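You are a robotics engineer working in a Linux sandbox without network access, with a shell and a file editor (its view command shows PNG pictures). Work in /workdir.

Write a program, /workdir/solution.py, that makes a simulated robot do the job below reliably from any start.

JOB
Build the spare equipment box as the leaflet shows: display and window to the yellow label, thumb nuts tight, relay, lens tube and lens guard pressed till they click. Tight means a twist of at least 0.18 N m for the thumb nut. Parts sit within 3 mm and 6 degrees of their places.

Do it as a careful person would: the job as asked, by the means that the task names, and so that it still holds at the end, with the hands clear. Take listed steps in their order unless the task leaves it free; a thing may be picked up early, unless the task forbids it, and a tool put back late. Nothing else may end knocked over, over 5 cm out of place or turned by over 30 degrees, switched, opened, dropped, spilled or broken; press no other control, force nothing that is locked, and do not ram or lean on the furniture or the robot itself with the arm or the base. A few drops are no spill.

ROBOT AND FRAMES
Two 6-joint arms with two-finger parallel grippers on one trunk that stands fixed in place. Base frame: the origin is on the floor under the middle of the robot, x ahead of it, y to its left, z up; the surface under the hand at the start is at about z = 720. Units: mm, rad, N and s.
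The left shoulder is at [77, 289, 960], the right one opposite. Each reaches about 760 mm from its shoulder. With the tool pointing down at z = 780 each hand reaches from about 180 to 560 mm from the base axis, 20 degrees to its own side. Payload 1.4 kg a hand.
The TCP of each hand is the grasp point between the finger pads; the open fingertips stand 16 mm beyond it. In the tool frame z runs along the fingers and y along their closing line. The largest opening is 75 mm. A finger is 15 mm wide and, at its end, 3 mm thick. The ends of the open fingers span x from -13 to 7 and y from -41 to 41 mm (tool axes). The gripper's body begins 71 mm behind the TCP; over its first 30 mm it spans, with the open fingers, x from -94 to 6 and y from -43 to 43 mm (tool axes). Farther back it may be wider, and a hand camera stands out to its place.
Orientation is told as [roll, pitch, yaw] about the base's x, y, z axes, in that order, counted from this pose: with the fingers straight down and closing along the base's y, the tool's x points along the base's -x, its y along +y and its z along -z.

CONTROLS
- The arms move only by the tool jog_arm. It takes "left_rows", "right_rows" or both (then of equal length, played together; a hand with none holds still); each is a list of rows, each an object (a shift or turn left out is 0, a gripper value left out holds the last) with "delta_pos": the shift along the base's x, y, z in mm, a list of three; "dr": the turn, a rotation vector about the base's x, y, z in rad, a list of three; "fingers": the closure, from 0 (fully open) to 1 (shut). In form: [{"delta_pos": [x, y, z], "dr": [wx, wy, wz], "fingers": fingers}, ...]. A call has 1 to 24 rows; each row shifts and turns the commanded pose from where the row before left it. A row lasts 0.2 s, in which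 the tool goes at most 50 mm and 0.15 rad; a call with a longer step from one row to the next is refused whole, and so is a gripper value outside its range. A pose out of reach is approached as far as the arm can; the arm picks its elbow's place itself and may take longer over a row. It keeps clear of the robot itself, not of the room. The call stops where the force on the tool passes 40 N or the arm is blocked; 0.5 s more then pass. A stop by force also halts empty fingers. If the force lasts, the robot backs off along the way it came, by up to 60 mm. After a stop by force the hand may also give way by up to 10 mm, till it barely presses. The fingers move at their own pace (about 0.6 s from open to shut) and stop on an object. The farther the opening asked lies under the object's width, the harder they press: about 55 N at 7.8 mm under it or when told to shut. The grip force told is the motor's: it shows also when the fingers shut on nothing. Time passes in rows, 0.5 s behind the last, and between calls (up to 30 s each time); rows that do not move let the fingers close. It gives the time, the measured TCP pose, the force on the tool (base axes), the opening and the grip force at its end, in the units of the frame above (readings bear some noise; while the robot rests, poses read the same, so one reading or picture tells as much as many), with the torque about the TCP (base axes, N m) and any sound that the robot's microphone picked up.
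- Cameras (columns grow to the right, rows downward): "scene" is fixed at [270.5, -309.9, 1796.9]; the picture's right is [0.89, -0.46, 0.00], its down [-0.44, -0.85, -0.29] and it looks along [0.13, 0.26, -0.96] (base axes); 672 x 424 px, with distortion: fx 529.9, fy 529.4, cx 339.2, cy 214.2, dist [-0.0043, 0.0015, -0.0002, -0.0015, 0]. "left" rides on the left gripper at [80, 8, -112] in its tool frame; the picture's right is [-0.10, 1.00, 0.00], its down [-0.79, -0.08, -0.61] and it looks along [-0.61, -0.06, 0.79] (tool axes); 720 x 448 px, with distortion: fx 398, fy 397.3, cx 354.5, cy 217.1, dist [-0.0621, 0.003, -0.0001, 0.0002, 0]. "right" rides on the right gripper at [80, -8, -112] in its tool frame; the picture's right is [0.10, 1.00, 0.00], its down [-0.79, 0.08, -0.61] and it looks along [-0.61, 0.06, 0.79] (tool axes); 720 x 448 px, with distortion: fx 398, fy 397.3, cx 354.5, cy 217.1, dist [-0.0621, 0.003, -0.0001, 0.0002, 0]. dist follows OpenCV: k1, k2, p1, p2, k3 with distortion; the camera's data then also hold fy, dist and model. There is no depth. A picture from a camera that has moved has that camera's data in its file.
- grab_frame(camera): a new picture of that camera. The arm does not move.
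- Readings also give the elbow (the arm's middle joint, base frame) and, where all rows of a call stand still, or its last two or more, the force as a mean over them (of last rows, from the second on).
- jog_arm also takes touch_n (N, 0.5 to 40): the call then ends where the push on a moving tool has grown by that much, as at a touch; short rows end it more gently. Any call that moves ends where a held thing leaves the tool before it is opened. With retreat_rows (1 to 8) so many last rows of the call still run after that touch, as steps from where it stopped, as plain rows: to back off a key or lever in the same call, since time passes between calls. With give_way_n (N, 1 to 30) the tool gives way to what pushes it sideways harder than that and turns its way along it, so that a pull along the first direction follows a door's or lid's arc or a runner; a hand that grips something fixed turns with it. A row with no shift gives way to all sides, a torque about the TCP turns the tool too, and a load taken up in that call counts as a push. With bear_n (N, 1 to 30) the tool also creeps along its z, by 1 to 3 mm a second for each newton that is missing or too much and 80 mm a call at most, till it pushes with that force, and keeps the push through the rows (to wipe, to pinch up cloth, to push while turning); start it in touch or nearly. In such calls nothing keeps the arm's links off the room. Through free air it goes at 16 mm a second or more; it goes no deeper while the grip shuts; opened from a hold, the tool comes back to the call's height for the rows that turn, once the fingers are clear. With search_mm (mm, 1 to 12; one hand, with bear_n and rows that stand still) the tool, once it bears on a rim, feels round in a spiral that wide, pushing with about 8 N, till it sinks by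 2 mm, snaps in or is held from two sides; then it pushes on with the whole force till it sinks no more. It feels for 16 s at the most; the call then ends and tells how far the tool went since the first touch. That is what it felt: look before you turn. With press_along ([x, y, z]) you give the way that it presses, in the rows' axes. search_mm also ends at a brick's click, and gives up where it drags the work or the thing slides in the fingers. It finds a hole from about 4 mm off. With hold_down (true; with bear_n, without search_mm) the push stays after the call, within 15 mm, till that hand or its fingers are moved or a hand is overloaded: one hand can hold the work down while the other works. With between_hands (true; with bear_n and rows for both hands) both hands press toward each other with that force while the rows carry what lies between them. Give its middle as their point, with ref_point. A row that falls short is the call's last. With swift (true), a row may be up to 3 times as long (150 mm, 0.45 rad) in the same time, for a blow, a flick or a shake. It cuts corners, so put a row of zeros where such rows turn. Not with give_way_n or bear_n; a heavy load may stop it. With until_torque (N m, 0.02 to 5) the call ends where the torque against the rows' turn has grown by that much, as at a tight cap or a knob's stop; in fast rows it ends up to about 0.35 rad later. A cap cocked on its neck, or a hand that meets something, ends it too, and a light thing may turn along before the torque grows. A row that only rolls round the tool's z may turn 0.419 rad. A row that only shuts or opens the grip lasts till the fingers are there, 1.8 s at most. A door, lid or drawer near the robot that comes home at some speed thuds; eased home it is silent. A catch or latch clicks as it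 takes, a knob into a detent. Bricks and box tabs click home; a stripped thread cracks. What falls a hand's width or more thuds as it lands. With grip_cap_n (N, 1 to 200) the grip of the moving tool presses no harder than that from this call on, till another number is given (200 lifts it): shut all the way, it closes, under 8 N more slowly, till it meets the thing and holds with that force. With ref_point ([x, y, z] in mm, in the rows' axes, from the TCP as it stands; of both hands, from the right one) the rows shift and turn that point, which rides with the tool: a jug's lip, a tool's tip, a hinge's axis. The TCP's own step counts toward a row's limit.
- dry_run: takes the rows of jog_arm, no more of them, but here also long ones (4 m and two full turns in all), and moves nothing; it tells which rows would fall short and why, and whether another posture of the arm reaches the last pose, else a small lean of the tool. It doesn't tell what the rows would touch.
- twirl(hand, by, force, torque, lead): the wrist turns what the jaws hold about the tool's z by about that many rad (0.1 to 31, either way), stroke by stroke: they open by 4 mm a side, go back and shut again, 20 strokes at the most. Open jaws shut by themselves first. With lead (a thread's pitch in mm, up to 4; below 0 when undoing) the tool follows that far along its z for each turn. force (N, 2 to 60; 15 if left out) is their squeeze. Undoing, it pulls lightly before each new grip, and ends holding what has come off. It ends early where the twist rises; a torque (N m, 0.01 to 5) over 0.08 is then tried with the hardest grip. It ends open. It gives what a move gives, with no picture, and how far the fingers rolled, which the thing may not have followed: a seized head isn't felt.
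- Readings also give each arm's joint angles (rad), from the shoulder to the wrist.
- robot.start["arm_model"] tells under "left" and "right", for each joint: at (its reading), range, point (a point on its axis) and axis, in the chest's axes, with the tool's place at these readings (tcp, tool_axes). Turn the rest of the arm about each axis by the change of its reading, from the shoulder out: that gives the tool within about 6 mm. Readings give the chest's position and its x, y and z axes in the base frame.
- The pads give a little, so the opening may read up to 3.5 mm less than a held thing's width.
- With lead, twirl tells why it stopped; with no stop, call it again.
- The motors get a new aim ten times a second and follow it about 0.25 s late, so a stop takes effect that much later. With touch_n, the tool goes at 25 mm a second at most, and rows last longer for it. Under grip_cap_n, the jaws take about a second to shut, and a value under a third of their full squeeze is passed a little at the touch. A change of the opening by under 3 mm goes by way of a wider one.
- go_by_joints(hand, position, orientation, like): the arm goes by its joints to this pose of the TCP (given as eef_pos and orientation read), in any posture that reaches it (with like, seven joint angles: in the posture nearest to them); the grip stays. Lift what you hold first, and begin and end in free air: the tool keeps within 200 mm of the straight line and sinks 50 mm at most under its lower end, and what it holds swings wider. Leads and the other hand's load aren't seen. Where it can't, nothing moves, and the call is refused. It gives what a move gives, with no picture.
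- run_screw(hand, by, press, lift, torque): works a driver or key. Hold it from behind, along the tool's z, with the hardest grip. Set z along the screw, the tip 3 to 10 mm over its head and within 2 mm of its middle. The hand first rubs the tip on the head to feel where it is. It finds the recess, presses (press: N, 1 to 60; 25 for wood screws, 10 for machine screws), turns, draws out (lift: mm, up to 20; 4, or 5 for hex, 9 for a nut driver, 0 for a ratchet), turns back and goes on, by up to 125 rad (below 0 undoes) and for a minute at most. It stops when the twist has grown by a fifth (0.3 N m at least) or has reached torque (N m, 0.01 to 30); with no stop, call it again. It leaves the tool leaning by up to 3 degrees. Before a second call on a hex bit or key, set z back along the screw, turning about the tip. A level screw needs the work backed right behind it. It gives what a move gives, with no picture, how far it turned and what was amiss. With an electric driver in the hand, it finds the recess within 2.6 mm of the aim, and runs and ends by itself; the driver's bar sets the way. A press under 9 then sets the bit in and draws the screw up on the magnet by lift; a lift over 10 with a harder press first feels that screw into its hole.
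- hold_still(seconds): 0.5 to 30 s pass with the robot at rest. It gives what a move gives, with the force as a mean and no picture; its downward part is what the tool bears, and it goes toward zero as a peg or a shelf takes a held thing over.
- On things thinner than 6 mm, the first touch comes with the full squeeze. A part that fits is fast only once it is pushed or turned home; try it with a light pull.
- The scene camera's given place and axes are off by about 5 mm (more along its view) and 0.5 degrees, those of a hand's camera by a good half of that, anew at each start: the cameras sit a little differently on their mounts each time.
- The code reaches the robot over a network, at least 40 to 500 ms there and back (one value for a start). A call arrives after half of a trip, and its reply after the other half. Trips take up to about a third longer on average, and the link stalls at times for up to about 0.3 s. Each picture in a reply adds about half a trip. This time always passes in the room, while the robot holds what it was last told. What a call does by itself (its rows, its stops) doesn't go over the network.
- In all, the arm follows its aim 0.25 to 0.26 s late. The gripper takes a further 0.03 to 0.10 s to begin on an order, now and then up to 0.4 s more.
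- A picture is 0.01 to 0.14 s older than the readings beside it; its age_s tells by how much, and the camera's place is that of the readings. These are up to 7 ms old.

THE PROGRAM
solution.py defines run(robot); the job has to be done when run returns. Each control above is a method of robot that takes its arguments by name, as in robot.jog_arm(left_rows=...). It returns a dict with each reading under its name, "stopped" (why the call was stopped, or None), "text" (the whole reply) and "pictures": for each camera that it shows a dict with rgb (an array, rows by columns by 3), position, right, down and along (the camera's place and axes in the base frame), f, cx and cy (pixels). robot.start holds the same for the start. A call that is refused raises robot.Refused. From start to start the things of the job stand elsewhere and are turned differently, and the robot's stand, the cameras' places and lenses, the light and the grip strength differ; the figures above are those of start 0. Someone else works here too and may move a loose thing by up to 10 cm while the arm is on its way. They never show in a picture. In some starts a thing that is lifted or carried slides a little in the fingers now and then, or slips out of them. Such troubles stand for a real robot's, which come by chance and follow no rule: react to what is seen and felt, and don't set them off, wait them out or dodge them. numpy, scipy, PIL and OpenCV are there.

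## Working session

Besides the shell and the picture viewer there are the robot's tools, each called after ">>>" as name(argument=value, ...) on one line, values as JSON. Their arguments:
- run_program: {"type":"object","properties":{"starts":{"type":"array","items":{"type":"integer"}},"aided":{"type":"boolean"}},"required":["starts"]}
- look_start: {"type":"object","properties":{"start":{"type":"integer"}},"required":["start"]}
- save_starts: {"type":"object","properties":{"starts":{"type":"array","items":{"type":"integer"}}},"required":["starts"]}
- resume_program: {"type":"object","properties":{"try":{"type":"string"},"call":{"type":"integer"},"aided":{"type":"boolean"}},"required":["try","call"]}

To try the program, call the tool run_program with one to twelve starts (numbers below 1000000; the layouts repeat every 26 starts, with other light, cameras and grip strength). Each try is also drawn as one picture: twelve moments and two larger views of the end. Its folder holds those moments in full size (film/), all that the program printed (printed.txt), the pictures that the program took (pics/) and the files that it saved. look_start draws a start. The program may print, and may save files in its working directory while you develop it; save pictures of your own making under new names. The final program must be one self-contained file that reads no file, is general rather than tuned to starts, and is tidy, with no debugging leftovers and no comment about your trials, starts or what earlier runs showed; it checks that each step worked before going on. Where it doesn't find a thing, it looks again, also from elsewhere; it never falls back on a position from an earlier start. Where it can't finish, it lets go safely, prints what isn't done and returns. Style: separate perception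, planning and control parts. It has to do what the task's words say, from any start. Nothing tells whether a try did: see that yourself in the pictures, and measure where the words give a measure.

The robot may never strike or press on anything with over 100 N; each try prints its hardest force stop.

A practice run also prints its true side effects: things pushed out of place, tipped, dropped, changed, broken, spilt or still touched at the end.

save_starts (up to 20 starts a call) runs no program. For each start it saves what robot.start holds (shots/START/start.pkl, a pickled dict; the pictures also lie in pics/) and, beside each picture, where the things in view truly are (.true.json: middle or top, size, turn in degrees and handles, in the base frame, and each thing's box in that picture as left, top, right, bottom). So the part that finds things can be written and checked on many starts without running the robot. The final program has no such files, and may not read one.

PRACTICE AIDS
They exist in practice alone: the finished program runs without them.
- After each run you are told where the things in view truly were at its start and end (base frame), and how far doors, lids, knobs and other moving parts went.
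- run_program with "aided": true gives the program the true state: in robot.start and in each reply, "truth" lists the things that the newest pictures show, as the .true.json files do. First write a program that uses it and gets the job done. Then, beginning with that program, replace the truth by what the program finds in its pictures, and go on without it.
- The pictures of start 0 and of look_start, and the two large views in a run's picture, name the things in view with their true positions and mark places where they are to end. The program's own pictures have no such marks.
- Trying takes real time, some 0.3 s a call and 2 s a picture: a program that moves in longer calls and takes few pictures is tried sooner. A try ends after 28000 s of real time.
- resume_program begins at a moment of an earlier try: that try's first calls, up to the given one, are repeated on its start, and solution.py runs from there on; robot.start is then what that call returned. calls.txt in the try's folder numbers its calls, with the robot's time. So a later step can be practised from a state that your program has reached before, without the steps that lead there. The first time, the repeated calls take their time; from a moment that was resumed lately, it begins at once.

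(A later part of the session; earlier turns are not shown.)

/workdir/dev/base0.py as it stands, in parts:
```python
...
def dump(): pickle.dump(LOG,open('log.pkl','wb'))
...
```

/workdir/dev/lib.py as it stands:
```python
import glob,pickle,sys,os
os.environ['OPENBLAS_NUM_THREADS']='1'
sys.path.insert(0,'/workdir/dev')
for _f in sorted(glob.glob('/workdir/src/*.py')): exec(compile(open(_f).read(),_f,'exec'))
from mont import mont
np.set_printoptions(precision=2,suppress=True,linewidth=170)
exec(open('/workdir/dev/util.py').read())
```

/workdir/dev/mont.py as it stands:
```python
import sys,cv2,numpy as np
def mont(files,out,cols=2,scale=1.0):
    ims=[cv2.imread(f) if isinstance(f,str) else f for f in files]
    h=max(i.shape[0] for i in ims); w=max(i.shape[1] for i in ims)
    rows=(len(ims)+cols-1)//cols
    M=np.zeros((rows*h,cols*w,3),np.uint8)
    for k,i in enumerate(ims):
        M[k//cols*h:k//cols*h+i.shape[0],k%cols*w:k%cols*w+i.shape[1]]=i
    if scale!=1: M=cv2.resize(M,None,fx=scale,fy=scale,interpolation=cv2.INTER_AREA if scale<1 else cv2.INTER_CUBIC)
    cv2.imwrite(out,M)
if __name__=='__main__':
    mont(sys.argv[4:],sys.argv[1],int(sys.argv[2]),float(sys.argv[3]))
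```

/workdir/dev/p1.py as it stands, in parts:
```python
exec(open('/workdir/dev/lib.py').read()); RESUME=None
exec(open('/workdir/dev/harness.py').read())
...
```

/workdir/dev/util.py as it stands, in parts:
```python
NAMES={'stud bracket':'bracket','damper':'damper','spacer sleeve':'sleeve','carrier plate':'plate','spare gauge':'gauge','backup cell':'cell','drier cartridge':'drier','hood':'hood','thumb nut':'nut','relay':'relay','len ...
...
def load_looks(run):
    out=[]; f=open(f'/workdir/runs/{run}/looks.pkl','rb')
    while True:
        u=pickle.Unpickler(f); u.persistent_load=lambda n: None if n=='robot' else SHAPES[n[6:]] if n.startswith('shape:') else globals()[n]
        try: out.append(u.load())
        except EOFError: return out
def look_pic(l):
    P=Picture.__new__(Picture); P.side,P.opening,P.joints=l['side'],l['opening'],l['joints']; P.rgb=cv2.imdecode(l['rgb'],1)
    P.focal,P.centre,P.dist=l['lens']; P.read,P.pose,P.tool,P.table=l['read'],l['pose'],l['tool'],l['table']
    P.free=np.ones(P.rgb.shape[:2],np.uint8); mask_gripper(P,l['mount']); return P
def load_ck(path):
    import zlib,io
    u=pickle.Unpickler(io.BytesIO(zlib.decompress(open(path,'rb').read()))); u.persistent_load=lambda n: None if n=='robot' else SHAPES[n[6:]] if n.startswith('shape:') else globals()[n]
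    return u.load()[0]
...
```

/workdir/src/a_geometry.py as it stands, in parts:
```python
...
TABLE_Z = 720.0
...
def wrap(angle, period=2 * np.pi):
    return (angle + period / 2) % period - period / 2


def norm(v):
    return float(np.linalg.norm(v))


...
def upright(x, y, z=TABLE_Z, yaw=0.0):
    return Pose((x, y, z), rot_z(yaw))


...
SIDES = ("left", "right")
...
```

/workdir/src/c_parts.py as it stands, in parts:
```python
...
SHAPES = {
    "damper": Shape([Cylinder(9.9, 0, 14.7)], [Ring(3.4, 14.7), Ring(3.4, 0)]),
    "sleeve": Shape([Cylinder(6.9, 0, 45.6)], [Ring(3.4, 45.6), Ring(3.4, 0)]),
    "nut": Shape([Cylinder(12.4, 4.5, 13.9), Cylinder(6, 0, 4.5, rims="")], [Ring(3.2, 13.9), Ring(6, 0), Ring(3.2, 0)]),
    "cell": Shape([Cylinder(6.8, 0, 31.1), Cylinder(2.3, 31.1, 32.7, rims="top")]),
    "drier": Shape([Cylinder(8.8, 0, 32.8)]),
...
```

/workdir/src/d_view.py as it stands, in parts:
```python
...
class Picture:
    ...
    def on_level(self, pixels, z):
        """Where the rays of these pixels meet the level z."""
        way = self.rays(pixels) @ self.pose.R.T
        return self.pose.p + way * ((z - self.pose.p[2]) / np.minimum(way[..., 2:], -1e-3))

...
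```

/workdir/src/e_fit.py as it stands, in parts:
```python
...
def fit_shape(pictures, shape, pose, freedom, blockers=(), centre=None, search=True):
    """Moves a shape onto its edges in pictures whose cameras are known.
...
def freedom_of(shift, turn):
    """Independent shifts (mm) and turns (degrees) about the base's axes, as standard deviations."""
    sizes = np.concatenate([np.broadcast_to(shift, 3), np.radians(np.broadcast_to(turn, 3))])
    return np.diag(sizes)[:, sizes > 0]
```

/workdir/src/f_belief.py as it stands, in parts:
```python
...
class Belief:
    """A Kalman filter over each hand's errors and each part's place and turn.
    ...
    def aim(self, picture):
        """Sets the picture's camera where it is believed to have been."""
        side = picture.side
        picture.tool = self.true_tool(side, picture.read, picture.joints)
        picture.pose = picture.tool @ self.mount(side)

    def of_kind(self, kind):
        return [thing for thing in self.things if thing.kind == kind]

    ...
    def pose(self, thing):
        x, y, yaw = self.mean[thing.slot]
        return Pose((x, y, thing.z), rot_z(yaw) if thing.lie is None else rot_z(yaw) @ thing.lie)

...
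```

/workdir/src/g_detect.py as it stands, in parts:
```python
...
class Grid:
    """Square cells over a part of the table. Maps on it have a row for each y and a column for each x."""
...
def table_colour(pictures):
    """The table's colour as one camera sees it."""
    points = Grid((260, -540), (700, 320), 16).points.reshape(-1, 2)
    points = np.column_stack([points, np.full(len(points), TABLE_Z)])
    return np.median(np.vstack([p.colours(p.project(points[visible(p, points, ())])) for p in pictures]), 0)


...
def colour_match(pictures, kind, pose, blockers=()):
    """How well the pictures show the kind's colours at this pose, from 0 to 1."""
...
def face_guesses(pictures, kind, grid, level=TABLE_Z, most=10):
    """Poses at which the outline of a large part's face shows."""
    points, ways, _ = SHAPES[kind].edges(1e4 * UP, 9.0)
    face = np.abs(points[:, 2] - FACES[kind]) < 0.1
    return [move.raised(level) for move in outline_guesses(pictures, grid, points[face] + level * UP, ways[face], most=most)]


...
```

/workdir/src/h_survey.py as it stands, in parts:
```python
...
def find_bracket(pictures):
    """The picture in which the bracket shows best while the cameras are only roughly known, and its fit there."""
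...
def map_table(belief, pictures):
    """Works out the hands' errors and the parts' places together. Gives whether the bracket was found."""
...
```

View /tmp/a.png

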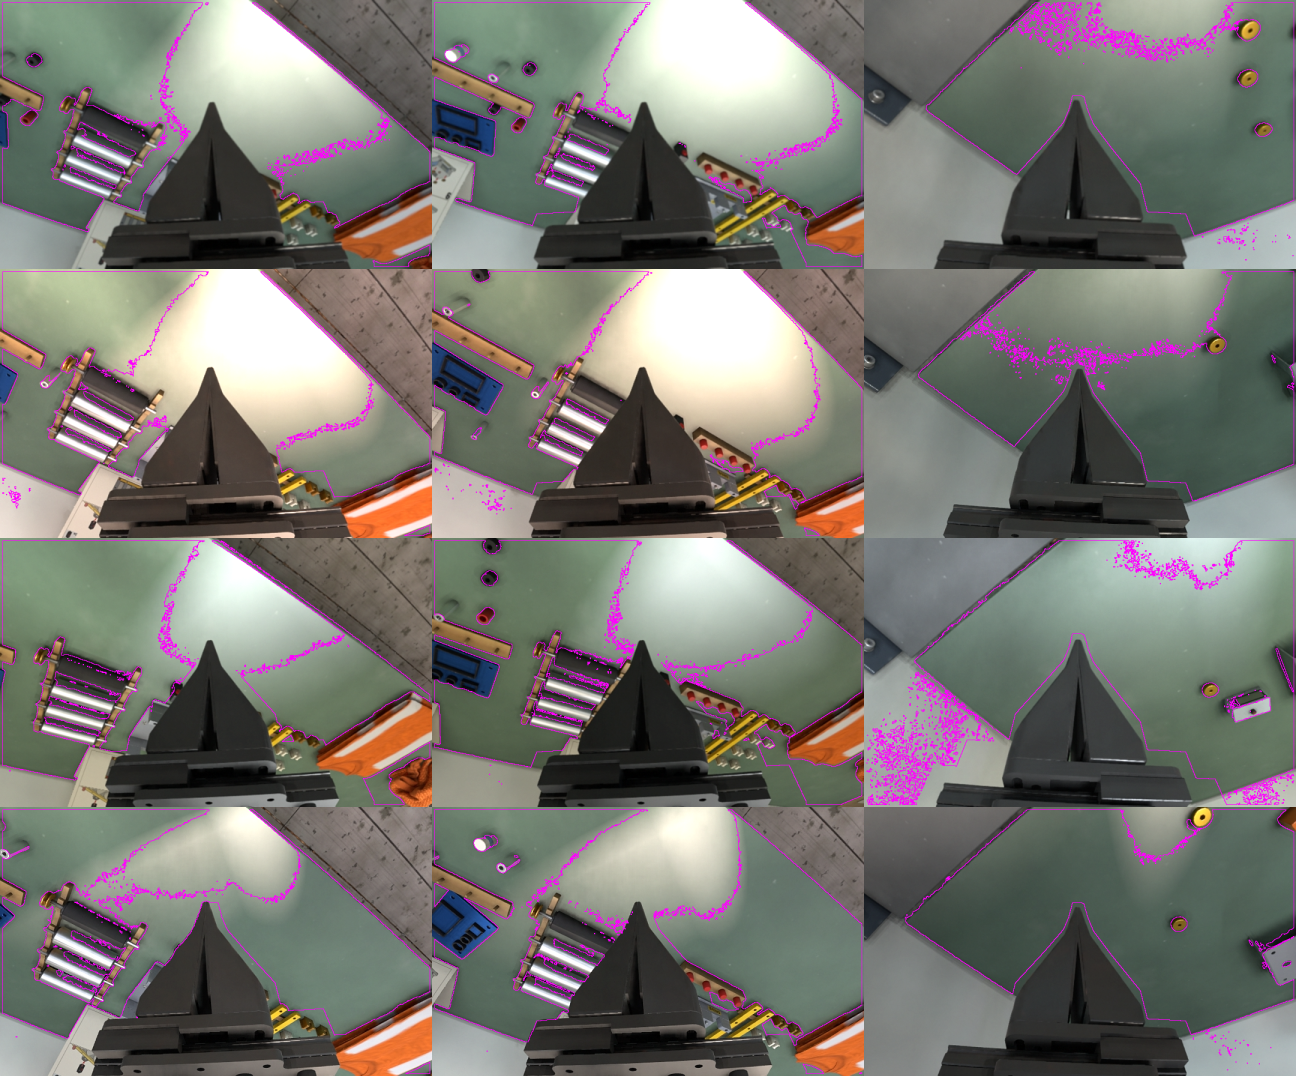

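```bash
cd /workdir; sed -n 110,243p src/g_detect.py; cat src/d_view.py
```

```text
def colour_match(pictures, kind, pose, blockers=()):
    """How well the pictures show the kind's colours at this pose, from 0 to 1."""
    shape, matches = SHAPES[kind], []
    core = pose(shape.middle + 0.6 * (shape.hulls[0] - shape.middle))
    for names, *place in [(BODIES[kind],)] if toppled(pose) else PAINTS[kind]:
        values = np.concatenate([likeness(seen_tones(p, paint_points(pose, p.pose.p, *place) if place else core, blockers), names)
                                 for p in pictures])
        if len(values):
            matches.append((values.sum() + 0.5) / (len(values) + 1))
    return float(np.mean(matches) + min(matches)) / 2 if matches else 0.5


def ring_mean(image, cell, inner, outer):
    n = int(outer / cell + 1)
    radius = np.hypot(*np.mgrid[-n:n + 1, -n:n + 1]) * cell
    kernel = np.clip(np.minimum(outer - radius, radius - inner) / cell + 0.5, 0, 1)
    return cv2.filter2D(image, -1, (kernel / kernel.sum()).astype(np.float32))


def peaks(image, width, least, most):
    """Columns and rows of the highest local maxima."""
    rows, columns = np.nonzero((image >= cv2.dilate(image, np.ones((width, width), np.uint8))) & (image > least))
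    order = np.argsort(-image[rows, columns])[:most]
    return columns[order], rows[order]


def blob_map(picture, kind, grid, level):
    """How much each cell looks like a blob of a small part's colour and size, and whether it shows well."""
    names, radius, z = BLOBS[kind]
    pixels, shown = grid.pixels(picture, level + z)
    tones = tones_of(picture, cv2.remap(picture.rgb, pixels, None, cv2.INTER_LINEAR))
    if names:
        cue = cv2.GaussianBlur(likeness(tones, names) * shown, (0, 0), 0.3 * radius / grid.cell)
        value = ring_mean(cue, grid.cell, -9, radius) - 1.2 * ring_mean(cue, grid.cell, 1.7 * radius, 2.2 * radius)
    else:
        hole, rim, outside = (ring_mean(tones[2], grid.cell, *r) for r in ((-9, 2), (4, 6.5), (8.5, 11)))
        value = cv2.dilate(2 * (rim - np.maximum(hole, outside)) * (rim > -0.1), np.ones((3, 3), np.uint8))
    shown = shown * (np.hypot(*(grid.points - picture.pose.p[:2]).T).T < 1.8 * (picture.pose.p[2] - TABLE_Z))
    return np.clip(value, 0, 1) * shown, shown


def blob_guesses(pictures, kind, grid, level):
    """Poses at which the pictures, taken together, show a blob of a small part's colour and size."""
    values, shown = map(sum, zip(*(blob_map(picture, kind, grid, level) for picture in pictures)))
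    value = cv2.blur((values / (shown + 0.5)).astype(np.float32), (3, 3))
    return [upright(*place, level) for place in grid.place(*peaks(value, 7, 0.06, 2 * COUNTS[kind] + 6))]


def outline_guesses(pictures, grid, points, ways, colours=None, most=10):
    """Level moves that bring an outline, and the colours inside it, to where the pictures taken together show them."""
    sums, tints, weights = 0.0, 0.0, 0.4
    for picture in pictures:
        pixels, shown = grid.pixels(picture, np.median(points[:, 2]))
        shown = cv2.erode(shown, np.ones((3, 3), np.uint8))
        flat = cv2.remap(picture.rgb, pixels, None, cv2.INTER_LINEAR, borderMode=cv2.BORDER_REPLICATE)
        sums = sums + np.array([cv2.dilate(layer, np.ones((3, 3), np.uint8)) for layer in edge_layers(flat, shown)], np.float32)
        tints = tints + shown * (0.3 + 0.7 * likeness(tones_of(picture, flat), colours) if colours else 1.0)
        weights = weights + shown.astype(np.float32)
    layers = np.pad(sums / weights / 255, ((0, 0), (64, 64), (64, 64)))
    best, best_yaw = np.zeros(grid.size[::-1], np.float32), np.zeros(grid.size[::-1])
    for yaw in np.linspace(-np.pi, np.pi, 2 * int(max(0.6 * np.hypot(*points[:, :2].T).max(), 12)), endpoint=False):
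        shifts = np.round(points @ rot_z(yaw).T / grid.cell).astype(int) + 64
        value = np.zeros_like(best)
        for (column, row, _), layer in zip(shifts, layer_of(ways @ rot_z(yaw + np.pi / 2).T)):
            value += layers[layer, row:row + grid.size[1], column:column + grid.size[0]]
        best_yaw[value > best] = yaw
        best = np.maximum(best, value)
    best = best / len(points) * (cv2.blur((tints / weights).astype(np.float32), (5, 5)) if colours else 1)
    columns, rows = peaks(cv2.blur(best, (3, 3)), 11, 0.15, most)
    return [upright(*place, 0.0, yaw) for place, yaw in zip(grid.place(columns, rows), best_yaw[rows, columns])]


def face_guesses(pictures, kind, grid, level=TABLE_Z, most=10):
    """Poses at which the outline of a large part's face shows."""
    points, ways, _ = SHAPES[kind].edges(1e4 * UP, 9.0)
    face = np.abs(points[:, 2] - FACES[kind]) < 0.1
    return [move.raised(level) for move in outline_guesses(pictures, grid, points[face] + level * UP, ways[face], most=most)]


def toppled_guesses(pictures, kind, grid, level, lie):
    """Poses at which the outline shows that a part has from above when it lies so."""
    pose = resting(kind, lie, level * UP)
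    points, ways, _ = SHAPES[kind].edges(pose.inv()(1e4 * UP), 3.0)
    return [move @ pose for move in outline_guesses(pictures, grid, pose(points), ways @ pose.R.T, BODIES[kind], 5)]


def best_views(pictures, shape, pose, blockers, most=5):
    """The pictures that show most of a shape from nearest."""
    corners = pose(shape.corners)
    worth = {p: visible(p, corners, blockers).mean() ** 2 / norm(p.pose.p - pose.p) for p in pictures if in_view(p, shape, pose)}
    return sorted((p for p in worth if worth[p] > 0), key=worth.get, reverse=True)[:most]


def check_guess(pictures, kind, guess, blockers=()):
    """Fits a part near a guessed pose. The fit's score also counts its colours."""
    shape = SHAPES[kind]
    pictures = best_views(pictures, shape, guess, blockers)
    if not pictures or colour_match(pictures, kind, guess, blockers) < 0.12:
        return Fit(guess)
    freedom = freedom_of((3, 3, 0), (0, 0, 3)) if kind in FACES else freedom_of((3.5, 3.5, 2), (0, 0, 12))
    fit = fit_shape(pictures, shape, guess, freedom, blockers)
    rise = fit.pose.p[2] - guess.p[2]
    return Fit(fit.pose.raised(-rise * (abs(rise) < 3)), fit.score * colour_match(pictures, kind, fit.pose, blockers), fit.count)


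def distinct(items, place_of, distance):
    """Those items that lie farther than the distance from all kept before them."""
    kept = []
    for item in items:
        if all(norm(place_of(item)[:2] - place_of(other)[:2]) > distance for other in kept):
            kept.append(item)
    return kept


def ranked(fits, kind):
    fits = sorted((fit for fit in fits if fit.count), key=lambda fit: -fit.weight)
    return distinct(fits, lambda fit: footing(kind, fit.pose), 10)


def find(pictures, kind, grid=WORK_AREA, blockers=(), level=TABLE_Z):
    """All places that look like an upright part of this kind on this level, the likeliest first."""
    guesses = (face_guesses if kind in FACES else blob_guesses)(pictures, kind, grid, level)
    yaws = np.arange(6) * np.pi / 6 if kind == "relay" else (0, np.pi) if kind in ("plate", "hood") else (0,)
    return ranked((check_guess(pictures, kind, g @ Pose(R=rot_z(yaw)), blockers) for g in guesses for yaw in yaws), kind)


def find_toppled(pictures, kind, grid, blockers, level):
    """All places that look like a toppled part of this kind on this level, the likeliest first."""
    guesses = [guess for lie in LIES[kind] for guess in toppled_guesses(pictures, kind, grid, level, lie)]
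    if kind not in LIKE_ENDS:
        guesses += [guess.moved((0, 0, 0, 0, 0, np.pi), footing(kind, guess)) for guess in guesses]
    return ranked((check_guess(pictures, kind, guess, blockers) for guess in guesses), kind)


# ======================================================================================
# Perception: pictures
# ======================================================================================

def told_camera(data):
    axes = np.array([data["right"], data["down"], data["along"]], float).T
    return Pose(data["position"], Rotation.from_matrix(axes).as_matrix())


class Picture:
    """A hand's picture with its lens and the arm's readings. Its true poses are set by the belief."""

    def __init__(self, side, data, read, joints, opening):
        self.side, self.read, self.joints, self.opening = side, read, joints, opening
        self.rgb = np.ascontiguousarray(data["rgb"], np.uint8)
        self.focal = np.array([data["f"], data.get("fy", data["f"])], float)
        self.centre = np.array([data["cx"], data["cy"]], float)
        self.dist = np.array(data.get("dist", np.zeros(5)), float)
        self.tool, self.pose = self.read, self.read @ MOUNTS[side]
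        self.table = None
        self.free = np.ones(self.rgb.shape[:2], np.uint8)

    def pixels(self, local):
        """Points of the camera's frame to pixels."""
        depth = np.maximum(local[..., 2], 1.0)
        x, y = local[..., 0] / depth, local[..., 1] / depth
        r2 = np.minimum(x * x + y * y, 2.5)
        k1, k2, p1, p2, k3 = self.dist
        radial = 1 + r2 * (k1 + r2 * (k2 + r2 * k3))
        bent = np.stack([x * radial + 2 * p1 * x * y + p2 * (r2 + 2 * x * x),
                         y * radial + p1 * (r2 + 2 * y * y) + 2 * p2 * x * y], -1)
        return bent * self.focal + self.centre

    def rays(self, pixels):
        """Pixels to directions in the camera's frame."""
        flat = (np.asarray(pixels, float) - self.centre) / self.focal
        ray = np.concatenate([flat, np.ones_like(flat[..., :1])], -1) * 100
        for _ in range(6):
            ray[..., :2] += (pixels - self.pixels(ray)) / self.focal * 100
        return unit(ray)

    def project(self, points):
        return self.pixels(self.pose.inv()(points))

    def on_level(self, pixels, z):
        """Where the rays of these pixels meet the level z."""
        way = self.rays(pixels) @ self.pose.R.T
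        return self.pose.p + way * ((z - self.pose.p[2]) / np.minimum(way[..., 2:], -1e-3))

    def shows(self, pixels):
        """Whether pixels lie in the picture and clear of the gripper."""
        return sample(self.free, pixels, cv2.INTER_NEAREST, cv2.BORDER_CONSTANT) > 0

    def colours(self, pixels):
        return sample(self.rgb, pixels).astype(np.float32)


def sample(image, pixels, way=cv2.INTER_LINEAR, border=cv2.BORDER_REPLICATE):
    shape = pixels.shape[:-1]
    count = int(np.prod(shape))
    grid = np.zeros(((count // 1024 + 1) * 1024, 2), np.float32)
    grid[:count] = np.clip(pixels.reshape(-1, 2), -1e4, 1e4)
    out = cv2.remap(image, grid.reshape(-1, 1024, 2), None, way, borderMode=border)
    return out.reshape((-1,) + image.shape[2:])[:count].reshape(shape + image.shape[2:])
```

```bash
cd /workdir; cat >> dev/util.py <<'E'
def real_survey(run,first=0,n=30):
    "pictures of a scan as the program had them, and the truth"
    L=load_looks(run)[first:first+n]; Ps=[look_pic(l) for l in L]; T=[]; B=Belief()
    for l in L:
        for t in l['truth']:
            if t['name'] in NAMES and not any(k[0]==NAMES[t['name']] and norm(k[1].p[:2]-t['centre'][:2])<3 for k in T):
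                T.append((NAMES[t['name']],upright(t['centre'][0],t['centre'][1],t['foot_top_z'][0],np.radians(t['yaw']))))
    for P in Ps: B.aim(P)
    tc={side:table_colour([p for p in Ps if p.side==side]) for side in SIDES}
    for P in Ps: P.table=tc[P.side]
    return B,Ps,T
E
cat > dev/s2.py <<'E'
exec(open('/workdir/dev/lib.py').read())
import time
for run in sys.argv[1:]:
    run,_,first=run.partition(':')
    B,Ps,T=real_survey(run,int(first or 0)); t0=time.process_time()
    first,fit=find_bracket(Ps); tb=[p for k,p in T if k=='bracket'][0]
    ok=map_table(B,Ps); errs=[]
    for t in B.things:
        d=min([norm(B.pose(t).p[:2]-p.p[:2]) for k,p in T if k==t.kind] or [-1])
        errs.append(t.kind+':LOST' if t.where=='lost' else f'{t.kind}:{d:.0f}' if d>3.5 else '')
    print(run,ok,'bracket',Ps.index(first) if first else None,f'{fit.weight:.2f}',(fit.pose.p-tb.p).round(),round(np.degrees(wrap(fit.pose.yaw-tb.yaw,np.pi))),' '.join(filter(None,errs)),f'cpu {time.process_time()-t0:.0f}',flush=True)
    pickle.dump(([(P.pose.p,P.pose.R) for P in Ps],B.mean,[(t.kind,t.where,t.z) for t in B.things]),open(f'/workdir/dev/cache/m_{run}.pkl','wb'))
E
(python dev/s2.py 030_start54 030_start53 & python dev/s2.py 030_start54:30 030_start62; wait)
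```

```text
030_start54 False bracket 22 0.39 [23. 26.  6.] -1 bracket:LOST damper:LOST damper:LOST damper:LOST damper:LOST plate:LOST gauge:LOST relay:LOST cell:LOST drier:LOST tube:LOST sleeve:LOST sleeve:LOST sleeve:LOST sleeve:LOST hood:LOST nut:LOST nut:LOST nut:LOST nut:LOST guard:LOST cpu 39
030_start53 True bracket 23 0.68 [-10.  -1.  -1.] 4  cpu 55
030_start54 True bracket 25 0.45 [ 262. -113.   -2.] -32 bracket:295 damper:LOST damper:LOST damper:LOST damper:LOST plate:LOST gauge:LOST relay:LOST cell:LOST drier:LOST tube:LOST sleeve:LOST sleeve:LOST sleeve:LOST sleeve:LOST hood:LOST nut:LOST nut:LOST nut:LOST nut:LOST guard:LOST cpu 192
030_start62 True bracket 23 0.73 [-0. -3. -3.] 1 damper:4 plate:4 sleeve:4 sleeve:4 sleeve:5 nut:172 cpu 63
```

```bash
cd /workdir; cat > /tmp/t.py <<'E'
exec(open('/workdir/dev/lib.py').read())
B,Ps,T=real_survey('030_start54')
ims=[cv2.convertScaleAbs(Ps[n].rgb[...,::-1].copy(),alpha=1.3) for n in (22,23,25,7)]
cv2.imwrite('/tmp/a.png',np.vstack([np.hstack(ims[:2]),np.hstack(ims[2:])]))
B,Ps,T=real_survey('030_start62'); print([p.p for k,p in T if k=='nut'])
W=load_ck('/workdir/runs/030_start62/ck/0062_survey.z'); print([W.belief.pose(t).p for t in W.belief.of_kind('nut')])
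E
python /tmp/t.py; cat src/e_fit.py
```

```text
[array([685.,  63., 720.]), array([ 440., -119.,  720.]), array([ 305., -250.,  720.])]
[array([ 414.25, -383.34,  720.  ]), array([ 437.68, -118.73,  720.  ]), array([ 303.53, -250.54,  720.  ]), array([682.25,  63.56, 720.  ])]
# ======================================================================================
# Perception: fitting shapes to edges
# ======================================================================================

DIRECTIONS = 8
EDGE_STAGES = {"rough": (5, (2.5, 2, 1.5, 1.2, 1, 0.8)), "fine": (2.5, (1, 0.8, 0.7, 0.7))}


def mask_gripper(picture, mount, margin=3):
    """Marks what the hand's own fingers and body cover. mount: the camera in the tool's frame."""
    free = np.ones_like(picture.free)
    body = np.array([(x, y, z) for x in (8, -94) for y in (-45, 45) for z in (-74, -85)], float)
    rack = np.array([(x, y, z) for x in (8, -94) for y in (-38, 38) for z in (-64, -75)], float)
    for piece in [*finger_pieces(picture.opening), body, rack]:
        corners = picture.pixels(mount.inv()(piece))
        cv2.fillConvexPoly(free, cv2.convexHull(np.round(corners).astype(np.int32)), 0)
    free[[0, -1]] = free[:, [0, -1]] = 0
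    picture.free = cv2.erode(free, np.ones((2 * margin + 1,) * 2, np.uint8))


def edge_layers(rgb, free):
    """For each of some directions, how clearly an edge with that normal shows at each pixel (0 to 255)."""
    image = cv2.GaussianBlur(rgb.astype(np.float32), (0, 0), 0.8)
    gx, gy = cv2.Sobel(image, -1, 1, 0, scale=1 / 8), cv2.Sobel(image, -1, 0, 1, scale=1 / 8)
    third = np.full((1, 3), 1 / 3)
    xx, xy, yy = (cv2.transform(a * b, third) for a, b in ((gx, gx), (gx, gy), (gy, gy)))
    floor = (1.0 + 0.012 * cv2.transform(image, third) + 0.5 * cv2.blur(np.sqrt(xx + yy), (15, 15))) ** 2
    for a in np.arange(DIRECTIONS, dtype=np.float32) * np.float32(np.pi / DIRECTIONS):
        across = xx * np.cos(a) ** 2 + xy * np.sin(2 * a) + yy * np.sin(a) ** 2
        clear = np.maximum(5 * across - 4 * (xx + yy), 0)
        yield (255 * clear / (clear + floor)).astype(np.uint8) * free


def layer_of(normals):
    return np.round(np.arctan2(normals[..., 1], normals[..., 0]) / np.pi * DIRECTIONS).astype(int) % DIRECTIONS


@functools.lru_cache(3)
def edge_maps(picture):
    """The picture's edge layers, once nearly sharp and once spread by some pixels."""
    layers = list(edge_layers(picture.rgb, picture.free))
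    return [np.array([cv2.blur(cv2.dilate(m, np.ones((n, n), np.uint8)), (wide, wide)) for m in layers])
            for n, wide in ((1, 3), (5, 5))]


@dataclass
class Edges:
    """Edge points of placed shapes as one picture should show them."""
    points: np.ndarray
    pixels: np.ndarray
    normals: np.ndarray
    group: np.ndarray

    def __len__(self):
        return len(self.points)


def visible(picture, points, blockers):
    """Which points the picture shows, given the shapes that stand in the way."""
    eye, local = picture.pose.p, picture.pose.inv()(points)
    keep, rays = picture.shows(picture.pixels(local)) & (local[:, 2] > 30), unit(points - eye)
    for shape, pose in blockers:
        middle = pose(shape.middle) - eye
        near = keep & (middle @ middle - (rays @ middle) ** 2 < shape.reach ** 2)
        if near.any():
            back = pose.inv()
            keep[near] = ~shape.hides(back(eye), back(points[near]))
    return keep


def expected_edges(picture, placed, blockers=(), spacing=4.0):
    """placed and blockers are lists of (shape, pose); both hide edges, only the first gives some."""
    eye, points, ways, groups = picture.pose.p, [], [], []
    for number, (shape, pose) in enumerate(placed):
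        local_eye = pose.inv()(eye)
        p, way, group = shape.edges(local_eye, spacing * norm(local_eye - shape.middle) / picture.focal[0])
        points.append(pose(p))
        ways.append(way @ pose.R.T)
        groups.append(group + 1000 * number)
    points, ways, groups = np.vstack(points), np.vstack(ways), np.concatenate(groups)
    keep = visible(picture, points, [*placed, *blockers])
    points, pixels = points[keep], picture.project(points[keep])
    along = unit(picture.project(points + 0.3 * ways[keep]) - pixels)
    return Edges(points, pixels, along[:, ::-1] * (1, -1), groups[keep])


def pixel_rates(picture, points, centre):
    """How the pixels of points move with a twist of them about centre: an array n x 2 x 6."""
    base = picture.project(points)
    shift = np.stack([(picture.project(points + 0.05 * e) - base) / 0.05 for e in np.eye(3)], -1)
    return np.concatenate([shift, np.cross((points - centre)[:, None], shift)], -1)


def edge_support(picture, pixels, normals, slack):
    """The clearness (0 to 1) of edges at pixels (... x n x 2); with slack, within some pixels of them."""
    maps = edge_maps(picture)[int(slack)]
    u = np.clip(pixels[..., 0] + 0.5, 0, maps.shape[2] - 1).astype(np.int32)
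    v = np.clip(pixels[..., 1] + 0.5, 0, maps.shape[1] - 1).astype(np.int32)
    return maps.ravel()[(layer_of(normals) * maps.shape[1] + v) * maps.shape[2] + u] / np.float32(255)


def edge_candidates(picture, edges, reach, most=4):
    """Looks along each normal. Gives the offsets of the clearest steps in colour and their weights."""
    offsets = np.arange(-reach - 1.5, reach + 1.6, 0.5)
    normal = edges.normals[:, None, None]
    grid = (edges.pixels[:, None, None] + offsets[:, None, None] * normal
            + np.array([-1.2, 0, 1.2])[:, None] * normal[..., ::-1] * (1, -1))
    profile = picture.colours(grid).mean(2)
    step = np.sqrt(((profile[:, 3:] - profile[:, :-3]) ** 2).mean(2))
    step = (step[:, 1:] + step[:, :-1]) / 2
    floor = 2.5 + 0.03 * profile[:, 2:-2].mean(2)
    a, b, c = step[:, :-2], step[:, 1:-1], step[:, 2:]
    strongest = cv2.dilate(step, np.ones((1, 11), np.uint8))[:, 1:-1]
    weight = (b >= a) * (b > c) * b ** 2 / (b ** 2 + floor[:, 1:-1] ** 2) * np.minimum(1.6 * b / (strongest + 1e-6), 1) ** 2
    weight = weight * picture.shows(grid[:, 3:-3, 1])
    place = offsets[3:-3] + 0.25 * (a - c) / np.minimum(a - 2 * b + c, -1e-6)
    best = np.argsort(-weight, 1)[:, :most]
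    weight = np.take_along_axis(weight, best, 1)
    return np.take_along_axis(place, best, 1) * (weight > 0), weight


def settle(rates, offsets, weights, start, widths, pull):
    """Robust least squares for rates @ x = one of each row's offsets, with a unit prior about -pull."""
    x = start
    for width in widths:
        miss = offsets - (rates @ x)[:, None]
        share = weights * np.exp(-0.5 * (miss / width) ** 2)
        pick = share.argmax(1)[:, None]
        w = np.take_along_axis(share, pick, 1)[:, 0]
        target = np.take_along_axis(offsets, pick, 1)[:, 0]
        information = (rates.T * w) @ rates / max(width, 1.0) ** 2 + np.eye(len(x))
        x = np.linalg.solve(information, (rates.T * w) @ target / max(width, 1.0) ** 2 - pull)
    return x, agreement(rates @ x, offsets, weights, widths[-1]), information


def agreement(moved, offsets, weights, width):
    return (weights * np.exp(-0.5 * ((offsets - moved[:, None]) / width) ** 2)).max(1)


@dataclass
class Fit:
    """A shape's pose as seen, the share of its edges that show there, and their number."""
    pose: Pose
    score: float = 0.0
    count: int = 0

    @property
    def weight(self):
        return self.score * self.count / (self.count + 25)


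def fit_shape(pictures, shape, pose, freedom, blockers=(), centre=None, search=True):
    """Moves a shape onto its edges in pictures whose cameras are known.

    freedom (6 x k) holds the twists about centre that are one standard deviation each."""
    centre = pose(shape.middle) if centre is None else centre
    total, fit = np.zeros(freedom.shape[1]), Fit(pose)
    for stage in ("search", "rough", "fine", "fine")[0 if search else 1:]:
        views = [(p, expected_edges(p, [(shape, fit.pose)], blockers)) for p in pictures]
        views = [(p, e, pixel_rates(p, e.points, centre + freedom[:3] @ total) @ freedom) for p, e in views if len(e) > 5]
        if not views:
            return Fit(pose)
        if stage == "search":
            total = search_edges(*max(views, key=lambda view: len(view[1])))
        else:
            reach, widths = EDGE_STAGES[stage]
            across = np.vstack([(e.normals[:, :, None] * rates).sum(1) for _, e, rates in views])
            offsets, weights = map(np.vstack, zip(*[edge_candidates(p, e, reach) for p, e, _ in views]))
            step, share, _ = settle(across, offsets, weights, 0 * total, widths, total)
            total, fit.score, fit.count = total + step, float(share.mean()), len(share)
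        fit.pose = pose.moved(freedom @ total, centre)
    return fit


def search_edges(picture, edges, rates):
    """The best of many trial moves, drawn ever closer round the best ones so far."""
    draw = np.random.default_rng(0)
    some = draw.permutation(len(edges))[:160]
    pixels, normals, rates = edges.pixels[some], edges.normals[some], rates[some]
    _, wide, ways = np.linalg.svd(rates.reshape(2 * len(some), -1) / np.sqrt(len(some)), full_matrices=False)
    k = int(min((wide > 0.8).sum(), 6))
    if norm(wide[:k]) < 1.5:
        return np.zeros(rates.shape[2])
    wide, rates = wide[:k], (rates @ ways[:k].T).reshape(-1, k).T.astype(np.float32)
    trials = np.vstack([np.zeros(k), 1.3 * draw.normal(size=(int(np.clip(25 * norm(wide) ** 1.5, 150, 4000)), k))])
    for slack, radius in ((True, 3.0), (True, 1.5), (False, 0.8), (False, 0)):
        moved = pixels.astype(np.float32) + (trials.astype(np.float32) @ rates).reshape(len(trials), -1, 2)
        value = edge_support(picture, moved, normals, slack).mean(1) - 0.004 * (trials ** 2).sum(1)
        best = trials[np.argsort(-value)[:8]]
        trials = np.vstack([best, best.repeat(30, 0) + draw.normal(size=(240, k)) * np.minimum(radius / wide, 0.6)])
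    return best[0] @ ways[:k]


def freedom_of(shift, turn):
    """Independent shifts (mm) and turns (degrees) about the base's axes, as standard deviations."""
    sizes = np.concatenate([np.broadcast_to(shift, 3), np.radians(np.broadcast_to(turn, 3))])
    return np.diag(sizes)[:, sizes > 0]
```

View /tmp/a.png

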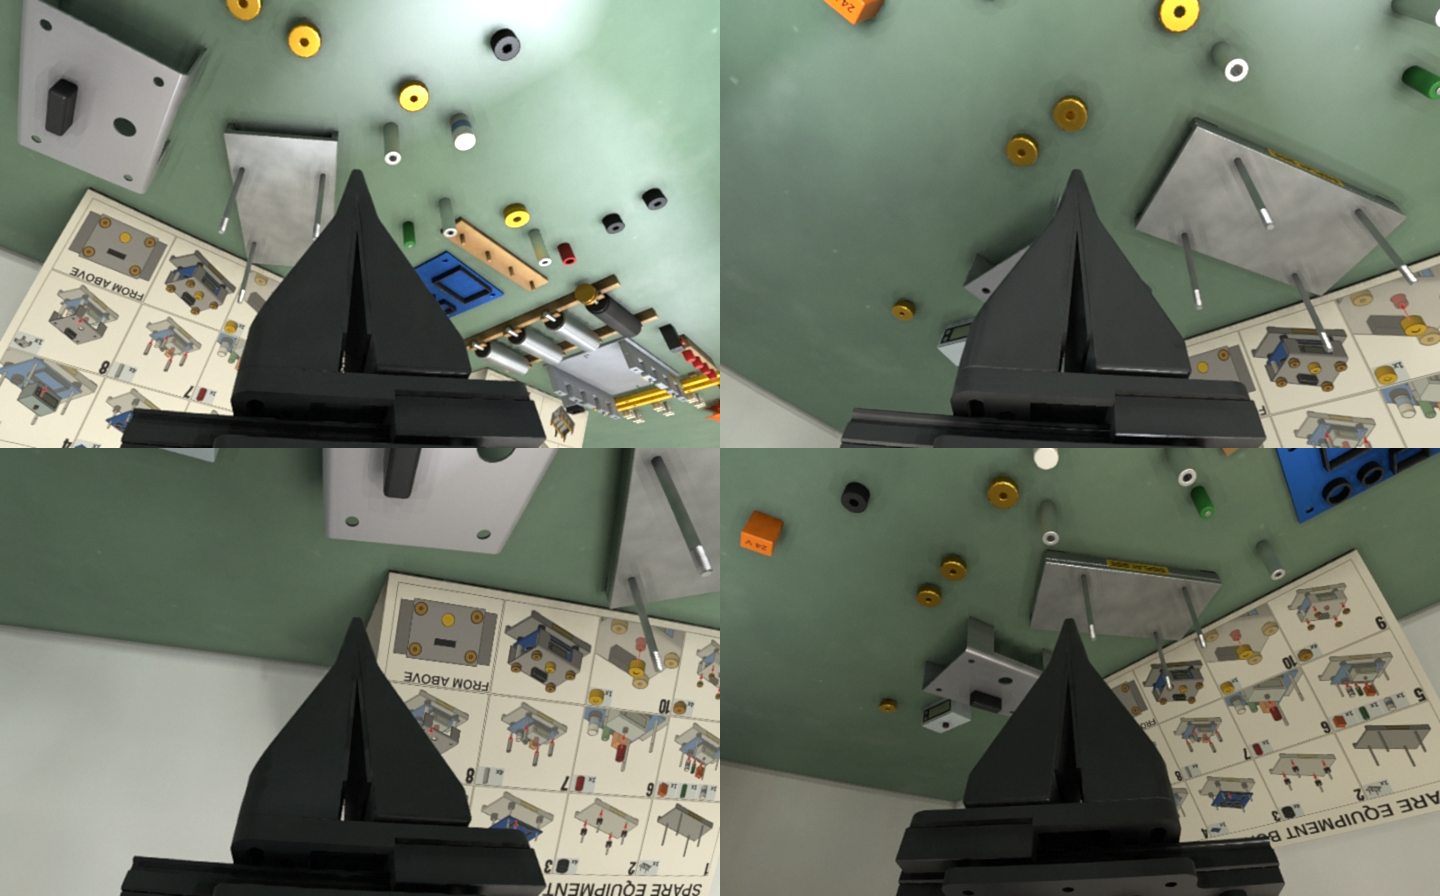

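```bash
cd /workdir; cat > /tmp/t.py <<'E'
exec(open('/workdir/dev/lib.py').read())
import time
B,Ps,T=real_survey('030_start54'); tb=[p for k,p in T if k=='bracket'][0]
for n in (22,23,7,8,9,24,20):
    P=Ps[n]; c=P.on_level(P.centre - (0, 60), TABLE_Z)[:2]
    for g in face_guesses([P], "bracket", Grid(c - 330, c + 330, 3.0), most=3):
        cm=colour_match([P], "bracket", g); s=f'{n} guess {(g.p-tb.p).round()} {np.degrees(wrap(g.yaw-tb.yaw,np.pi)):.0f} colour {cm:.2f}'
        if norm(g.p-tb.p)<80 or cm>0.2:
          for fr in (((4,4,6),(1.5,1.5,2)),((6,6,10),(3,3,3))):
            t0=time.time(); f=fit_shape([P], SHAPES["bracket"], g, freedom_of(*fr)); s+=f' | {f.weight:.2f} {f.count} {(f.pose.p-tb.p).round()} lean {np.degrees(f.pose.lean):.1f} {time.time()-t0:.1f}s'
        print(s)
E
python /tmp/t.py
```

```text
22 guess [  31. -168.    0.] -30 colour 0.95 | 0.17 315 [  31. -163.   -3.] lean 1.2 0.1s | 0.20 310 [  32. -162.    1.] lean 4.5 0.1s
22 guess [25. 27.  0.] -2 colour 0.95 | 0.39 219 [23. 26.  6.] lean 1.6 0.0s | 0.56 220 [28. 32. 12.] lean 8.1 0.0s
22 guess [-86. 312.   0.] 41 colour 0.22 | 0.28 270 [-84. 318.   4.] lean 0.3 0.0s | 0.29 270 [-84. 319.   3.] lean 0.4 0.0s
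23 guess [20. 17.  0.] -2 colour 0.95 | 0.36 356 [10. 20. 16.] lean 3.6 0.1s | 0.72 357 [ 7. 22. 23.] lean 5.3 0.0s
23 guess [44. 32.  0.] -2 colour 0.95 | 0.22 333 [50. 28. -4.] lean 3.1 0.0s | 0.37 341 [31. 23.  6.] lean 6.8 0.0s
23 guess [ 59. -22.   0.] -35 colour 0.55 | 0.27 308 [ 63. -15.  -2.] lean 3.8 0.0s | 0.26 303 [ 66. -15.  -5.] lean 3.9 0.0s
7 guess [95. 43.  0.] 55 colour 0.79 | 0.26 256 [95. 42.  1.] lean 2.4 0.1s | 0.26 259 [97. 42. -0.] lean 3.1 0.0s
7 guess [ 92. 139.   0.] 58 colour 0.90 | 0.25 289 [ 88. 138.  -2.] lean 2.5 0.1s | 0.30 304 [ 81. 131.   5.] lean 4.2 0.1s
7 guess [128. 193.   0.] -38 colour 0.83 | 0.28 281 [127. 182.   1.] lean 1.9 0.1s | 0.24 283 [124. 192.  11.] lean 5.4 0.0s
8 guess [-27.  20.   0.] 6 colour 0.95 | 0.39 358 [-17.  16.  -7.] lean 1.6 0.1s | 0.69 349 [-14.  13. -21.] lean 5.9 0.1s
8 guess [117.  38.   0.] 58 colour 0.91 | 0.26 271 [112.  41.   1.] lean 1.4 0.0s | 0.29 281 [110.  36.  -6.] lean 6.6 0.0s
8 guess [ 12. -22.   0.] 60 colour 0.35 | 0.19 296 [ 12. -21.  -1.] lean 2.3 0.0s | 0.19 302 [ 10. -21.   1.] lean 2.2 0.0s
9 guess [152. 114.   0.] -65 colour 0.84 | 0.22 331 [149. 114.   4.] lean 2.1 0.1s | 0.22 331 [154. 115.   0.] lean 1.1 0.0s
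9 guess [155.  72.   0.] -38 colour 0.85 | 0.23 327 [153.  69.   2.] lean 1.4 0.0s | 0.26 328 [152.  79.  11.] lean 5.5 0.0s
9 guess [ 131. -114.    0.] -65 colour 0.79 | 0.26 219 [ 130. -114.   -4.] lean 0.9 0.0s | 0.27 228 [ 132. -117.   -6.] lean 1.8 0.0s
24 guess [ 259. -104.    0.] -40 colour 0.69 | 0.32 270 [ 261. -100.   -1.] lean 1.5 0.1s | 0.31 279 [ 260. -100.   -1.] lean 1.7 0.1s
24 guess [-104.  298.    0.] 41 colour 0.27 | 0.21 266 [-99. 305.   9.] lean 1.6 0.1s | 0.21 272 [-95. 301.  12.] lean 4.2 0.1s
24 guess [ 19. 331.   0.] 47 colour 0.05
20 guess [-107.  -43.    0.] 88 colour 0.39 | 0.22 300 [-112.  -43.    4.] lean 1.5 0.1s | 0.22 300 [-112.  -43.    4.] lean 1.6 0.0s
20 guess [-74. -16.   0.] -2 colour 0.50 | 0.24 283 [-73. -12.  -5.] lean 3.3 0.0s | 0.23 283 [-76. -13.   0.] lean 3.7 0.0s
20 guess [-134.  -13.    0.] 69 colour 0.51 | 0.18 300 [-132.  -19.    2.] lean 1.4 0.0s | 0.17 301 [-124.  -18.   -6.] lean 3.7 0.0s
```

```bash
cd /workdir; for s in 57 60; do echo == $s; n=$(grep -n "TROUBLE the plate slipped" runs/030_start$s/log.txt | head -1 | cut -d: -f1); sed -n "$((n-22)),$((n+2))p" runs/030_start$s/log.txt | cut -c1-330; done
```

```text
== 57
[317 549s]      ~ jog_a l 15 [ -93.4   40.4 -185.4]  at [313.0, 471.8, 768.0] F [-0.4, -0.9, -0.2] M [-0.07, 0.0, -0.01] op 46.0  
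[318 549s]      look  | low:  tool [314.2 470.  765.1]
[318 549s]      held P([300.6 492.5 741.7] y39) true [302.0, 492.0] [741.0, 757.0] yaw 39.0 tilt 0 [([357.0, -28.0], -50.0)]
[319 550s]      ~ jog_a l 2 [  1.1   2.3 -17.3]  at [313.1, 474.6, 750.8] F [0.3, -0.1, 0.1] M [-0.08, 0.02, 0.0] op 46.0  
[320 551s]      ~ jog_a l 2 [ 0.8  0.6 -4.8]  at [313.9, 474.8, 746.7] F [-2.9, -2.9, 6.2] M [-0.05, -0.02, 0.04] op 46.0  
[321 554s]      ~ jog_a l 2 [0. 0. 0.]  at [314.0, 474.5, 747.0] F [1.2, -0.5, 0.5] M [-0.02, 0.0, 0.01] op 57.1  
[322 555s]      ~ jog_a l 3 [-0.2 -0.8 23.3]  at [317.4, 475.3, 769.9] F [0.3, 0.2, -3.8] M [0.01, -0.04, 0.0] op 57.1  
[323 555s]      look plate#5:0.79/442[-0.3 -0.4] | low:  tool [318.8 474.  765.7]
[323 555s]   -> M(plate#5 G(left w46.7 t0 h39 o67 c0.0 at[319. 475. 742.] ) -> P([356.9 -26.8 755. ] y-50) h-50)
[323 555s]  pick plate#5 G(left w46.7 t0 h39 o67 c0.0 at[319. 475. 742.] )
[323 555s]   park right
[324 560s]     ~ jog_a l 8 [ 2.3  1.3 17.2]  at [319.7, 478.9, 788.1] F [-1.9, -0.7, 1.0] M [0.03, -0.01, 0.0] op 67.1  
[325 560s]     look plate#5:0.78/386[-0.7  0.1] | low:  tool [321.3 477.2 786.2]
[326 562s]     ~ jog_a l 3 [ -1.7  -0.4 -30.9]  at [318.5, 478.3, 757.0] F [1.0, 0.8, 1.7] M [0.0, 0.03, 0.02] op 67.1  
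[327 562s]     look plate#5:0.76/432[-0.3  0.3] | low:  tool [320.3 476.8 754.8]
[328 563s]     ~ jog_a l 2 [ -0.6  -1.  -12. ]  at [317.9, 476.9, 746.3] F [-1.7, 0.3, 0.0] M [-0.01, 0.01, 0.0] op 67.1  
[329 563s]     look plate#5:0.74/417[-0.1  0.3] | low:  tool [319.7 476.2 743.9]
[330 565s]     ~ jog_a l 2 [0. 0. 0.]  at [317.8, 477.3, 745.6] F [0.1, -0.1, -0.3] M [-0.04, 0.05, 0.0] op 46.7  
[331 565s]     look plate#5:0.75/441[0.  0.9] | low:  tool [320.  476.4 743.4]
[332 566s]     ~ jog_a l 2 [ 0.1  0.2 19.9]  at [318.0, 476.6, 762.8] F [0.9, -0.4, -3.7] M [0.01, -0.04, -0.03] op 46.7  
[332 566s]  park right
[333 569s]    ~ jog_a l 24 [  95.7 -412.5  100.3]  at [398.6, 392.1, 837.5] F [4.6, 1.2, 0.1] M [-0.03, 0.01, 0.02] op 0.3 stopped in row 13 (left hand): the held thing left the tool; the commanded pose is now the measured one stopped in row 13 (left hand): the held thing left the tool; the commanded pose is now the measured one
[333 569s]  TROUBLE the plate slipped from the fingers
[333 569s] fit Seat(plate (0.0, 0.0, 35.0))
[333 569s]  seek plate#5
== 60
[346 632s]      ~ jog_a l 9 [ -26.8    6.4 -128.5]  at [324.1, 351.5, 774.6] F [0.6, 0.1, -0.7] M [-0.04, -0.02, 0.0] op 46.1  
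[347 632s]      look sleeve#13:0.91/73[-2.2 -0.1] | low:  tool [323.8 348.1 768.2]
[347 632s]      held P([302.2 362.7 744.3] y60) true [303.0, 363.0] [743.0, 759.0] yaw 60.0 tilt 0 [([353.0, -32.0], -37.0)]
[348 633s]      ~ jog_a l 2 [  0.    0.1 -19.2]  at [323.5, 351.3, 753.7] F [0.2, 0.0, -0.7] M [-0.02, -0.03, -0.01] op 46.1  
[349 634s]      ~ jog_a l 2 [ 0.3  0.5 -4.6]  at [323.3, 351.7, 749.9] F [-3.4, -1.9, 7.3] M [0.1, 0.02, 0.16] op 46.1  
[350 635s]      ~ jog_a l 2 [0. 0. 0.]  at [323.4, 351.7, 748.7] F [-1.1, 0.3, 1.0] M [-0.02, 0.06, -0.01] op 56.7  
[351 636s]      ~ jog_a l 2 [-0.3 -0.  21.8]  at [324.1, 351.2, 769.7] F [0.6, 0.4, -2.2] M [-0.06, -0.03, -0.03] op 56.7  
[352 636s]      look plate#5:0.77/450[-0.7 -0.3] sleeve#13:0.92/64[-2.2 -0.1] | low:  tool [323.9 349.  762.9]
[352 636s]   -> M(plate#5 G(left w46.7 t0 h60 o67 c0.2 at[325. 351. 742.] ) -> P([352.3 -31.6 755. ] y-37) h-37)
[352 636s]  pick plate#5 G(left w46.7 t0 h60 o67 c0.2 at[325. 351. 742.] )
[352 636s]   park right
[353 640s]     ~ jog_a l 6 [ 0.4  3.8 15.9]  at [325.5, 355.8, 786.2] F [-2.3, -0.1, 0.1] M [0.04, 0.01, 0.01] op 66.4  
[354 640s]     look plate#5:0.77/389[-1.  -0.2] sleeve#13:0.81/90[-2.2 -0.1] drier#9:0.62/11[-2.2  0. ] | low:  tool [326.7 350.4 785. ]
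[355 642s]     ~ jog_a l 3 [ -1.3   1.4 -30.1]  at [325.6, 357.4, 756.9] F [0.6, -0.7, 0.9] M [0.01, 0.04, 0.05] op 66.4  
[356 642s]     look plate#5:0.75/432[-0.9 -0.2] sleeve#13:0.93/65[-2.2 -0.1] drier#9:0.79/1[-2.2  0. ] | low:  tool [327.1 351.9 755.6]
[357 644s]     ~ jog_a l 2 [ -1.5  -0.7 -12.8]  at [323.5, 356.5, 743.7] F [-0.4, 0.5, 1.5] M [-0.01, 0.02, 0.03] op 66.4  
[358 644s]     look plate#5:0.70/424[-0.8 -0.2] sleeve#13:0.93/42[-2.2 -0.1] | low:  tool [325.5 351.4 742.6]
[359 645s]     ~ jog_a l 2 [0. 0. 0.]  at [323.5, 356.0, 743.8] F [0.4, 0.1, 0.7] M [0.0, -0.08, 0.01] op 46.8  
[360 645s]     look plate#5:0.72/439[-0.6 -0.2] sleeve#13:0.93/42[-2.2 -0.1] | low:  tool [325.6 351.4 742.6]
[361 646s]     ~ jog_a l 2 [ 0.4 -0.3 20. ]  at [323.4, 355.8, 762.2] F [1.4, 0.0, -4.0] M [-0.02, -0.12, -0.04] op 46.8  
[361 646s]  park right
[362 652s]    ~ jog_a l 24 [  42.  -379.   112.8]  at [368.7, -15.2, 876.3] F [2.0, -2.4, -0.9] M [-0.02, -0.01, 0.0] op 0.0 stopped in row 24 (left hand): the held thing left the tool; the commanded pose is now the measured one stopped in row 24 (left hand): the held thing left the tool; the commanded pose is now the measured o
[362 652s]  TROUBLE the plate slipped from the fingers
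[362 652s] fit Seat(plate (0.0, 0.0, 35.0))
[362 652s]  seek plate#5
```

```bash
cd /workdir; cat dev/z.py; python - <<'E'
import cv2,numpy as np
a=[cv2.imread(f'/workdir/runs/030_start{s}/ov/{c:04d}.jpg') for s,c in ((57,331),(60,360))]
import glob
def nxt(s,c,k): 
    fs=[f for f in sorted(glob.glob(f'/workdir/runs/030_start{s}/ov/*.jpg')) if int(f[-8:-4])>c]; return cv2.imread(fs[k])
b=[nxt(57,333,0),nxt(60,362,0)]; c=[nxt(57,333,1),nxt(60,362,2)]
cv2.imwrite('/tmp/a.png',np.vstack([np.hstack(a),np.hstack(b),np.hstack(c)]))
E
```

```text
# z.py run x0 y0 w h zoom call...
exec(open('/workdir/dev/lib.py').read())
run=sys.argv[1]; x0,y0,w,h,z=map(int,sys.argv[2:7]); calls=list(map(int,sys.argv[7:])); ims=[]
for l in load_looks(run):
    if l['call'] in calls:
        P=look_pic(l); placed=[(SHAPES[k],p) for k,wh,p in l['things'] if wh in('table','built') and in_view(P,SHAPES[k],p)]
        if l['held']: placed.append((SHAPES[l['held'][0]],P.pose@l['held'][1]))
        im=draw(P,placed,z)[y0*z:(y0+h)*z,x0*z:(x0+w)*z].copy(); cv2.putText(im,str(l['call']),(4,16),0,0.6,(255,0,255),2); ims.append(im)
mont(ims,'/tmp/a.png',max(1,min(len(ims),1500//(w*z))))
```

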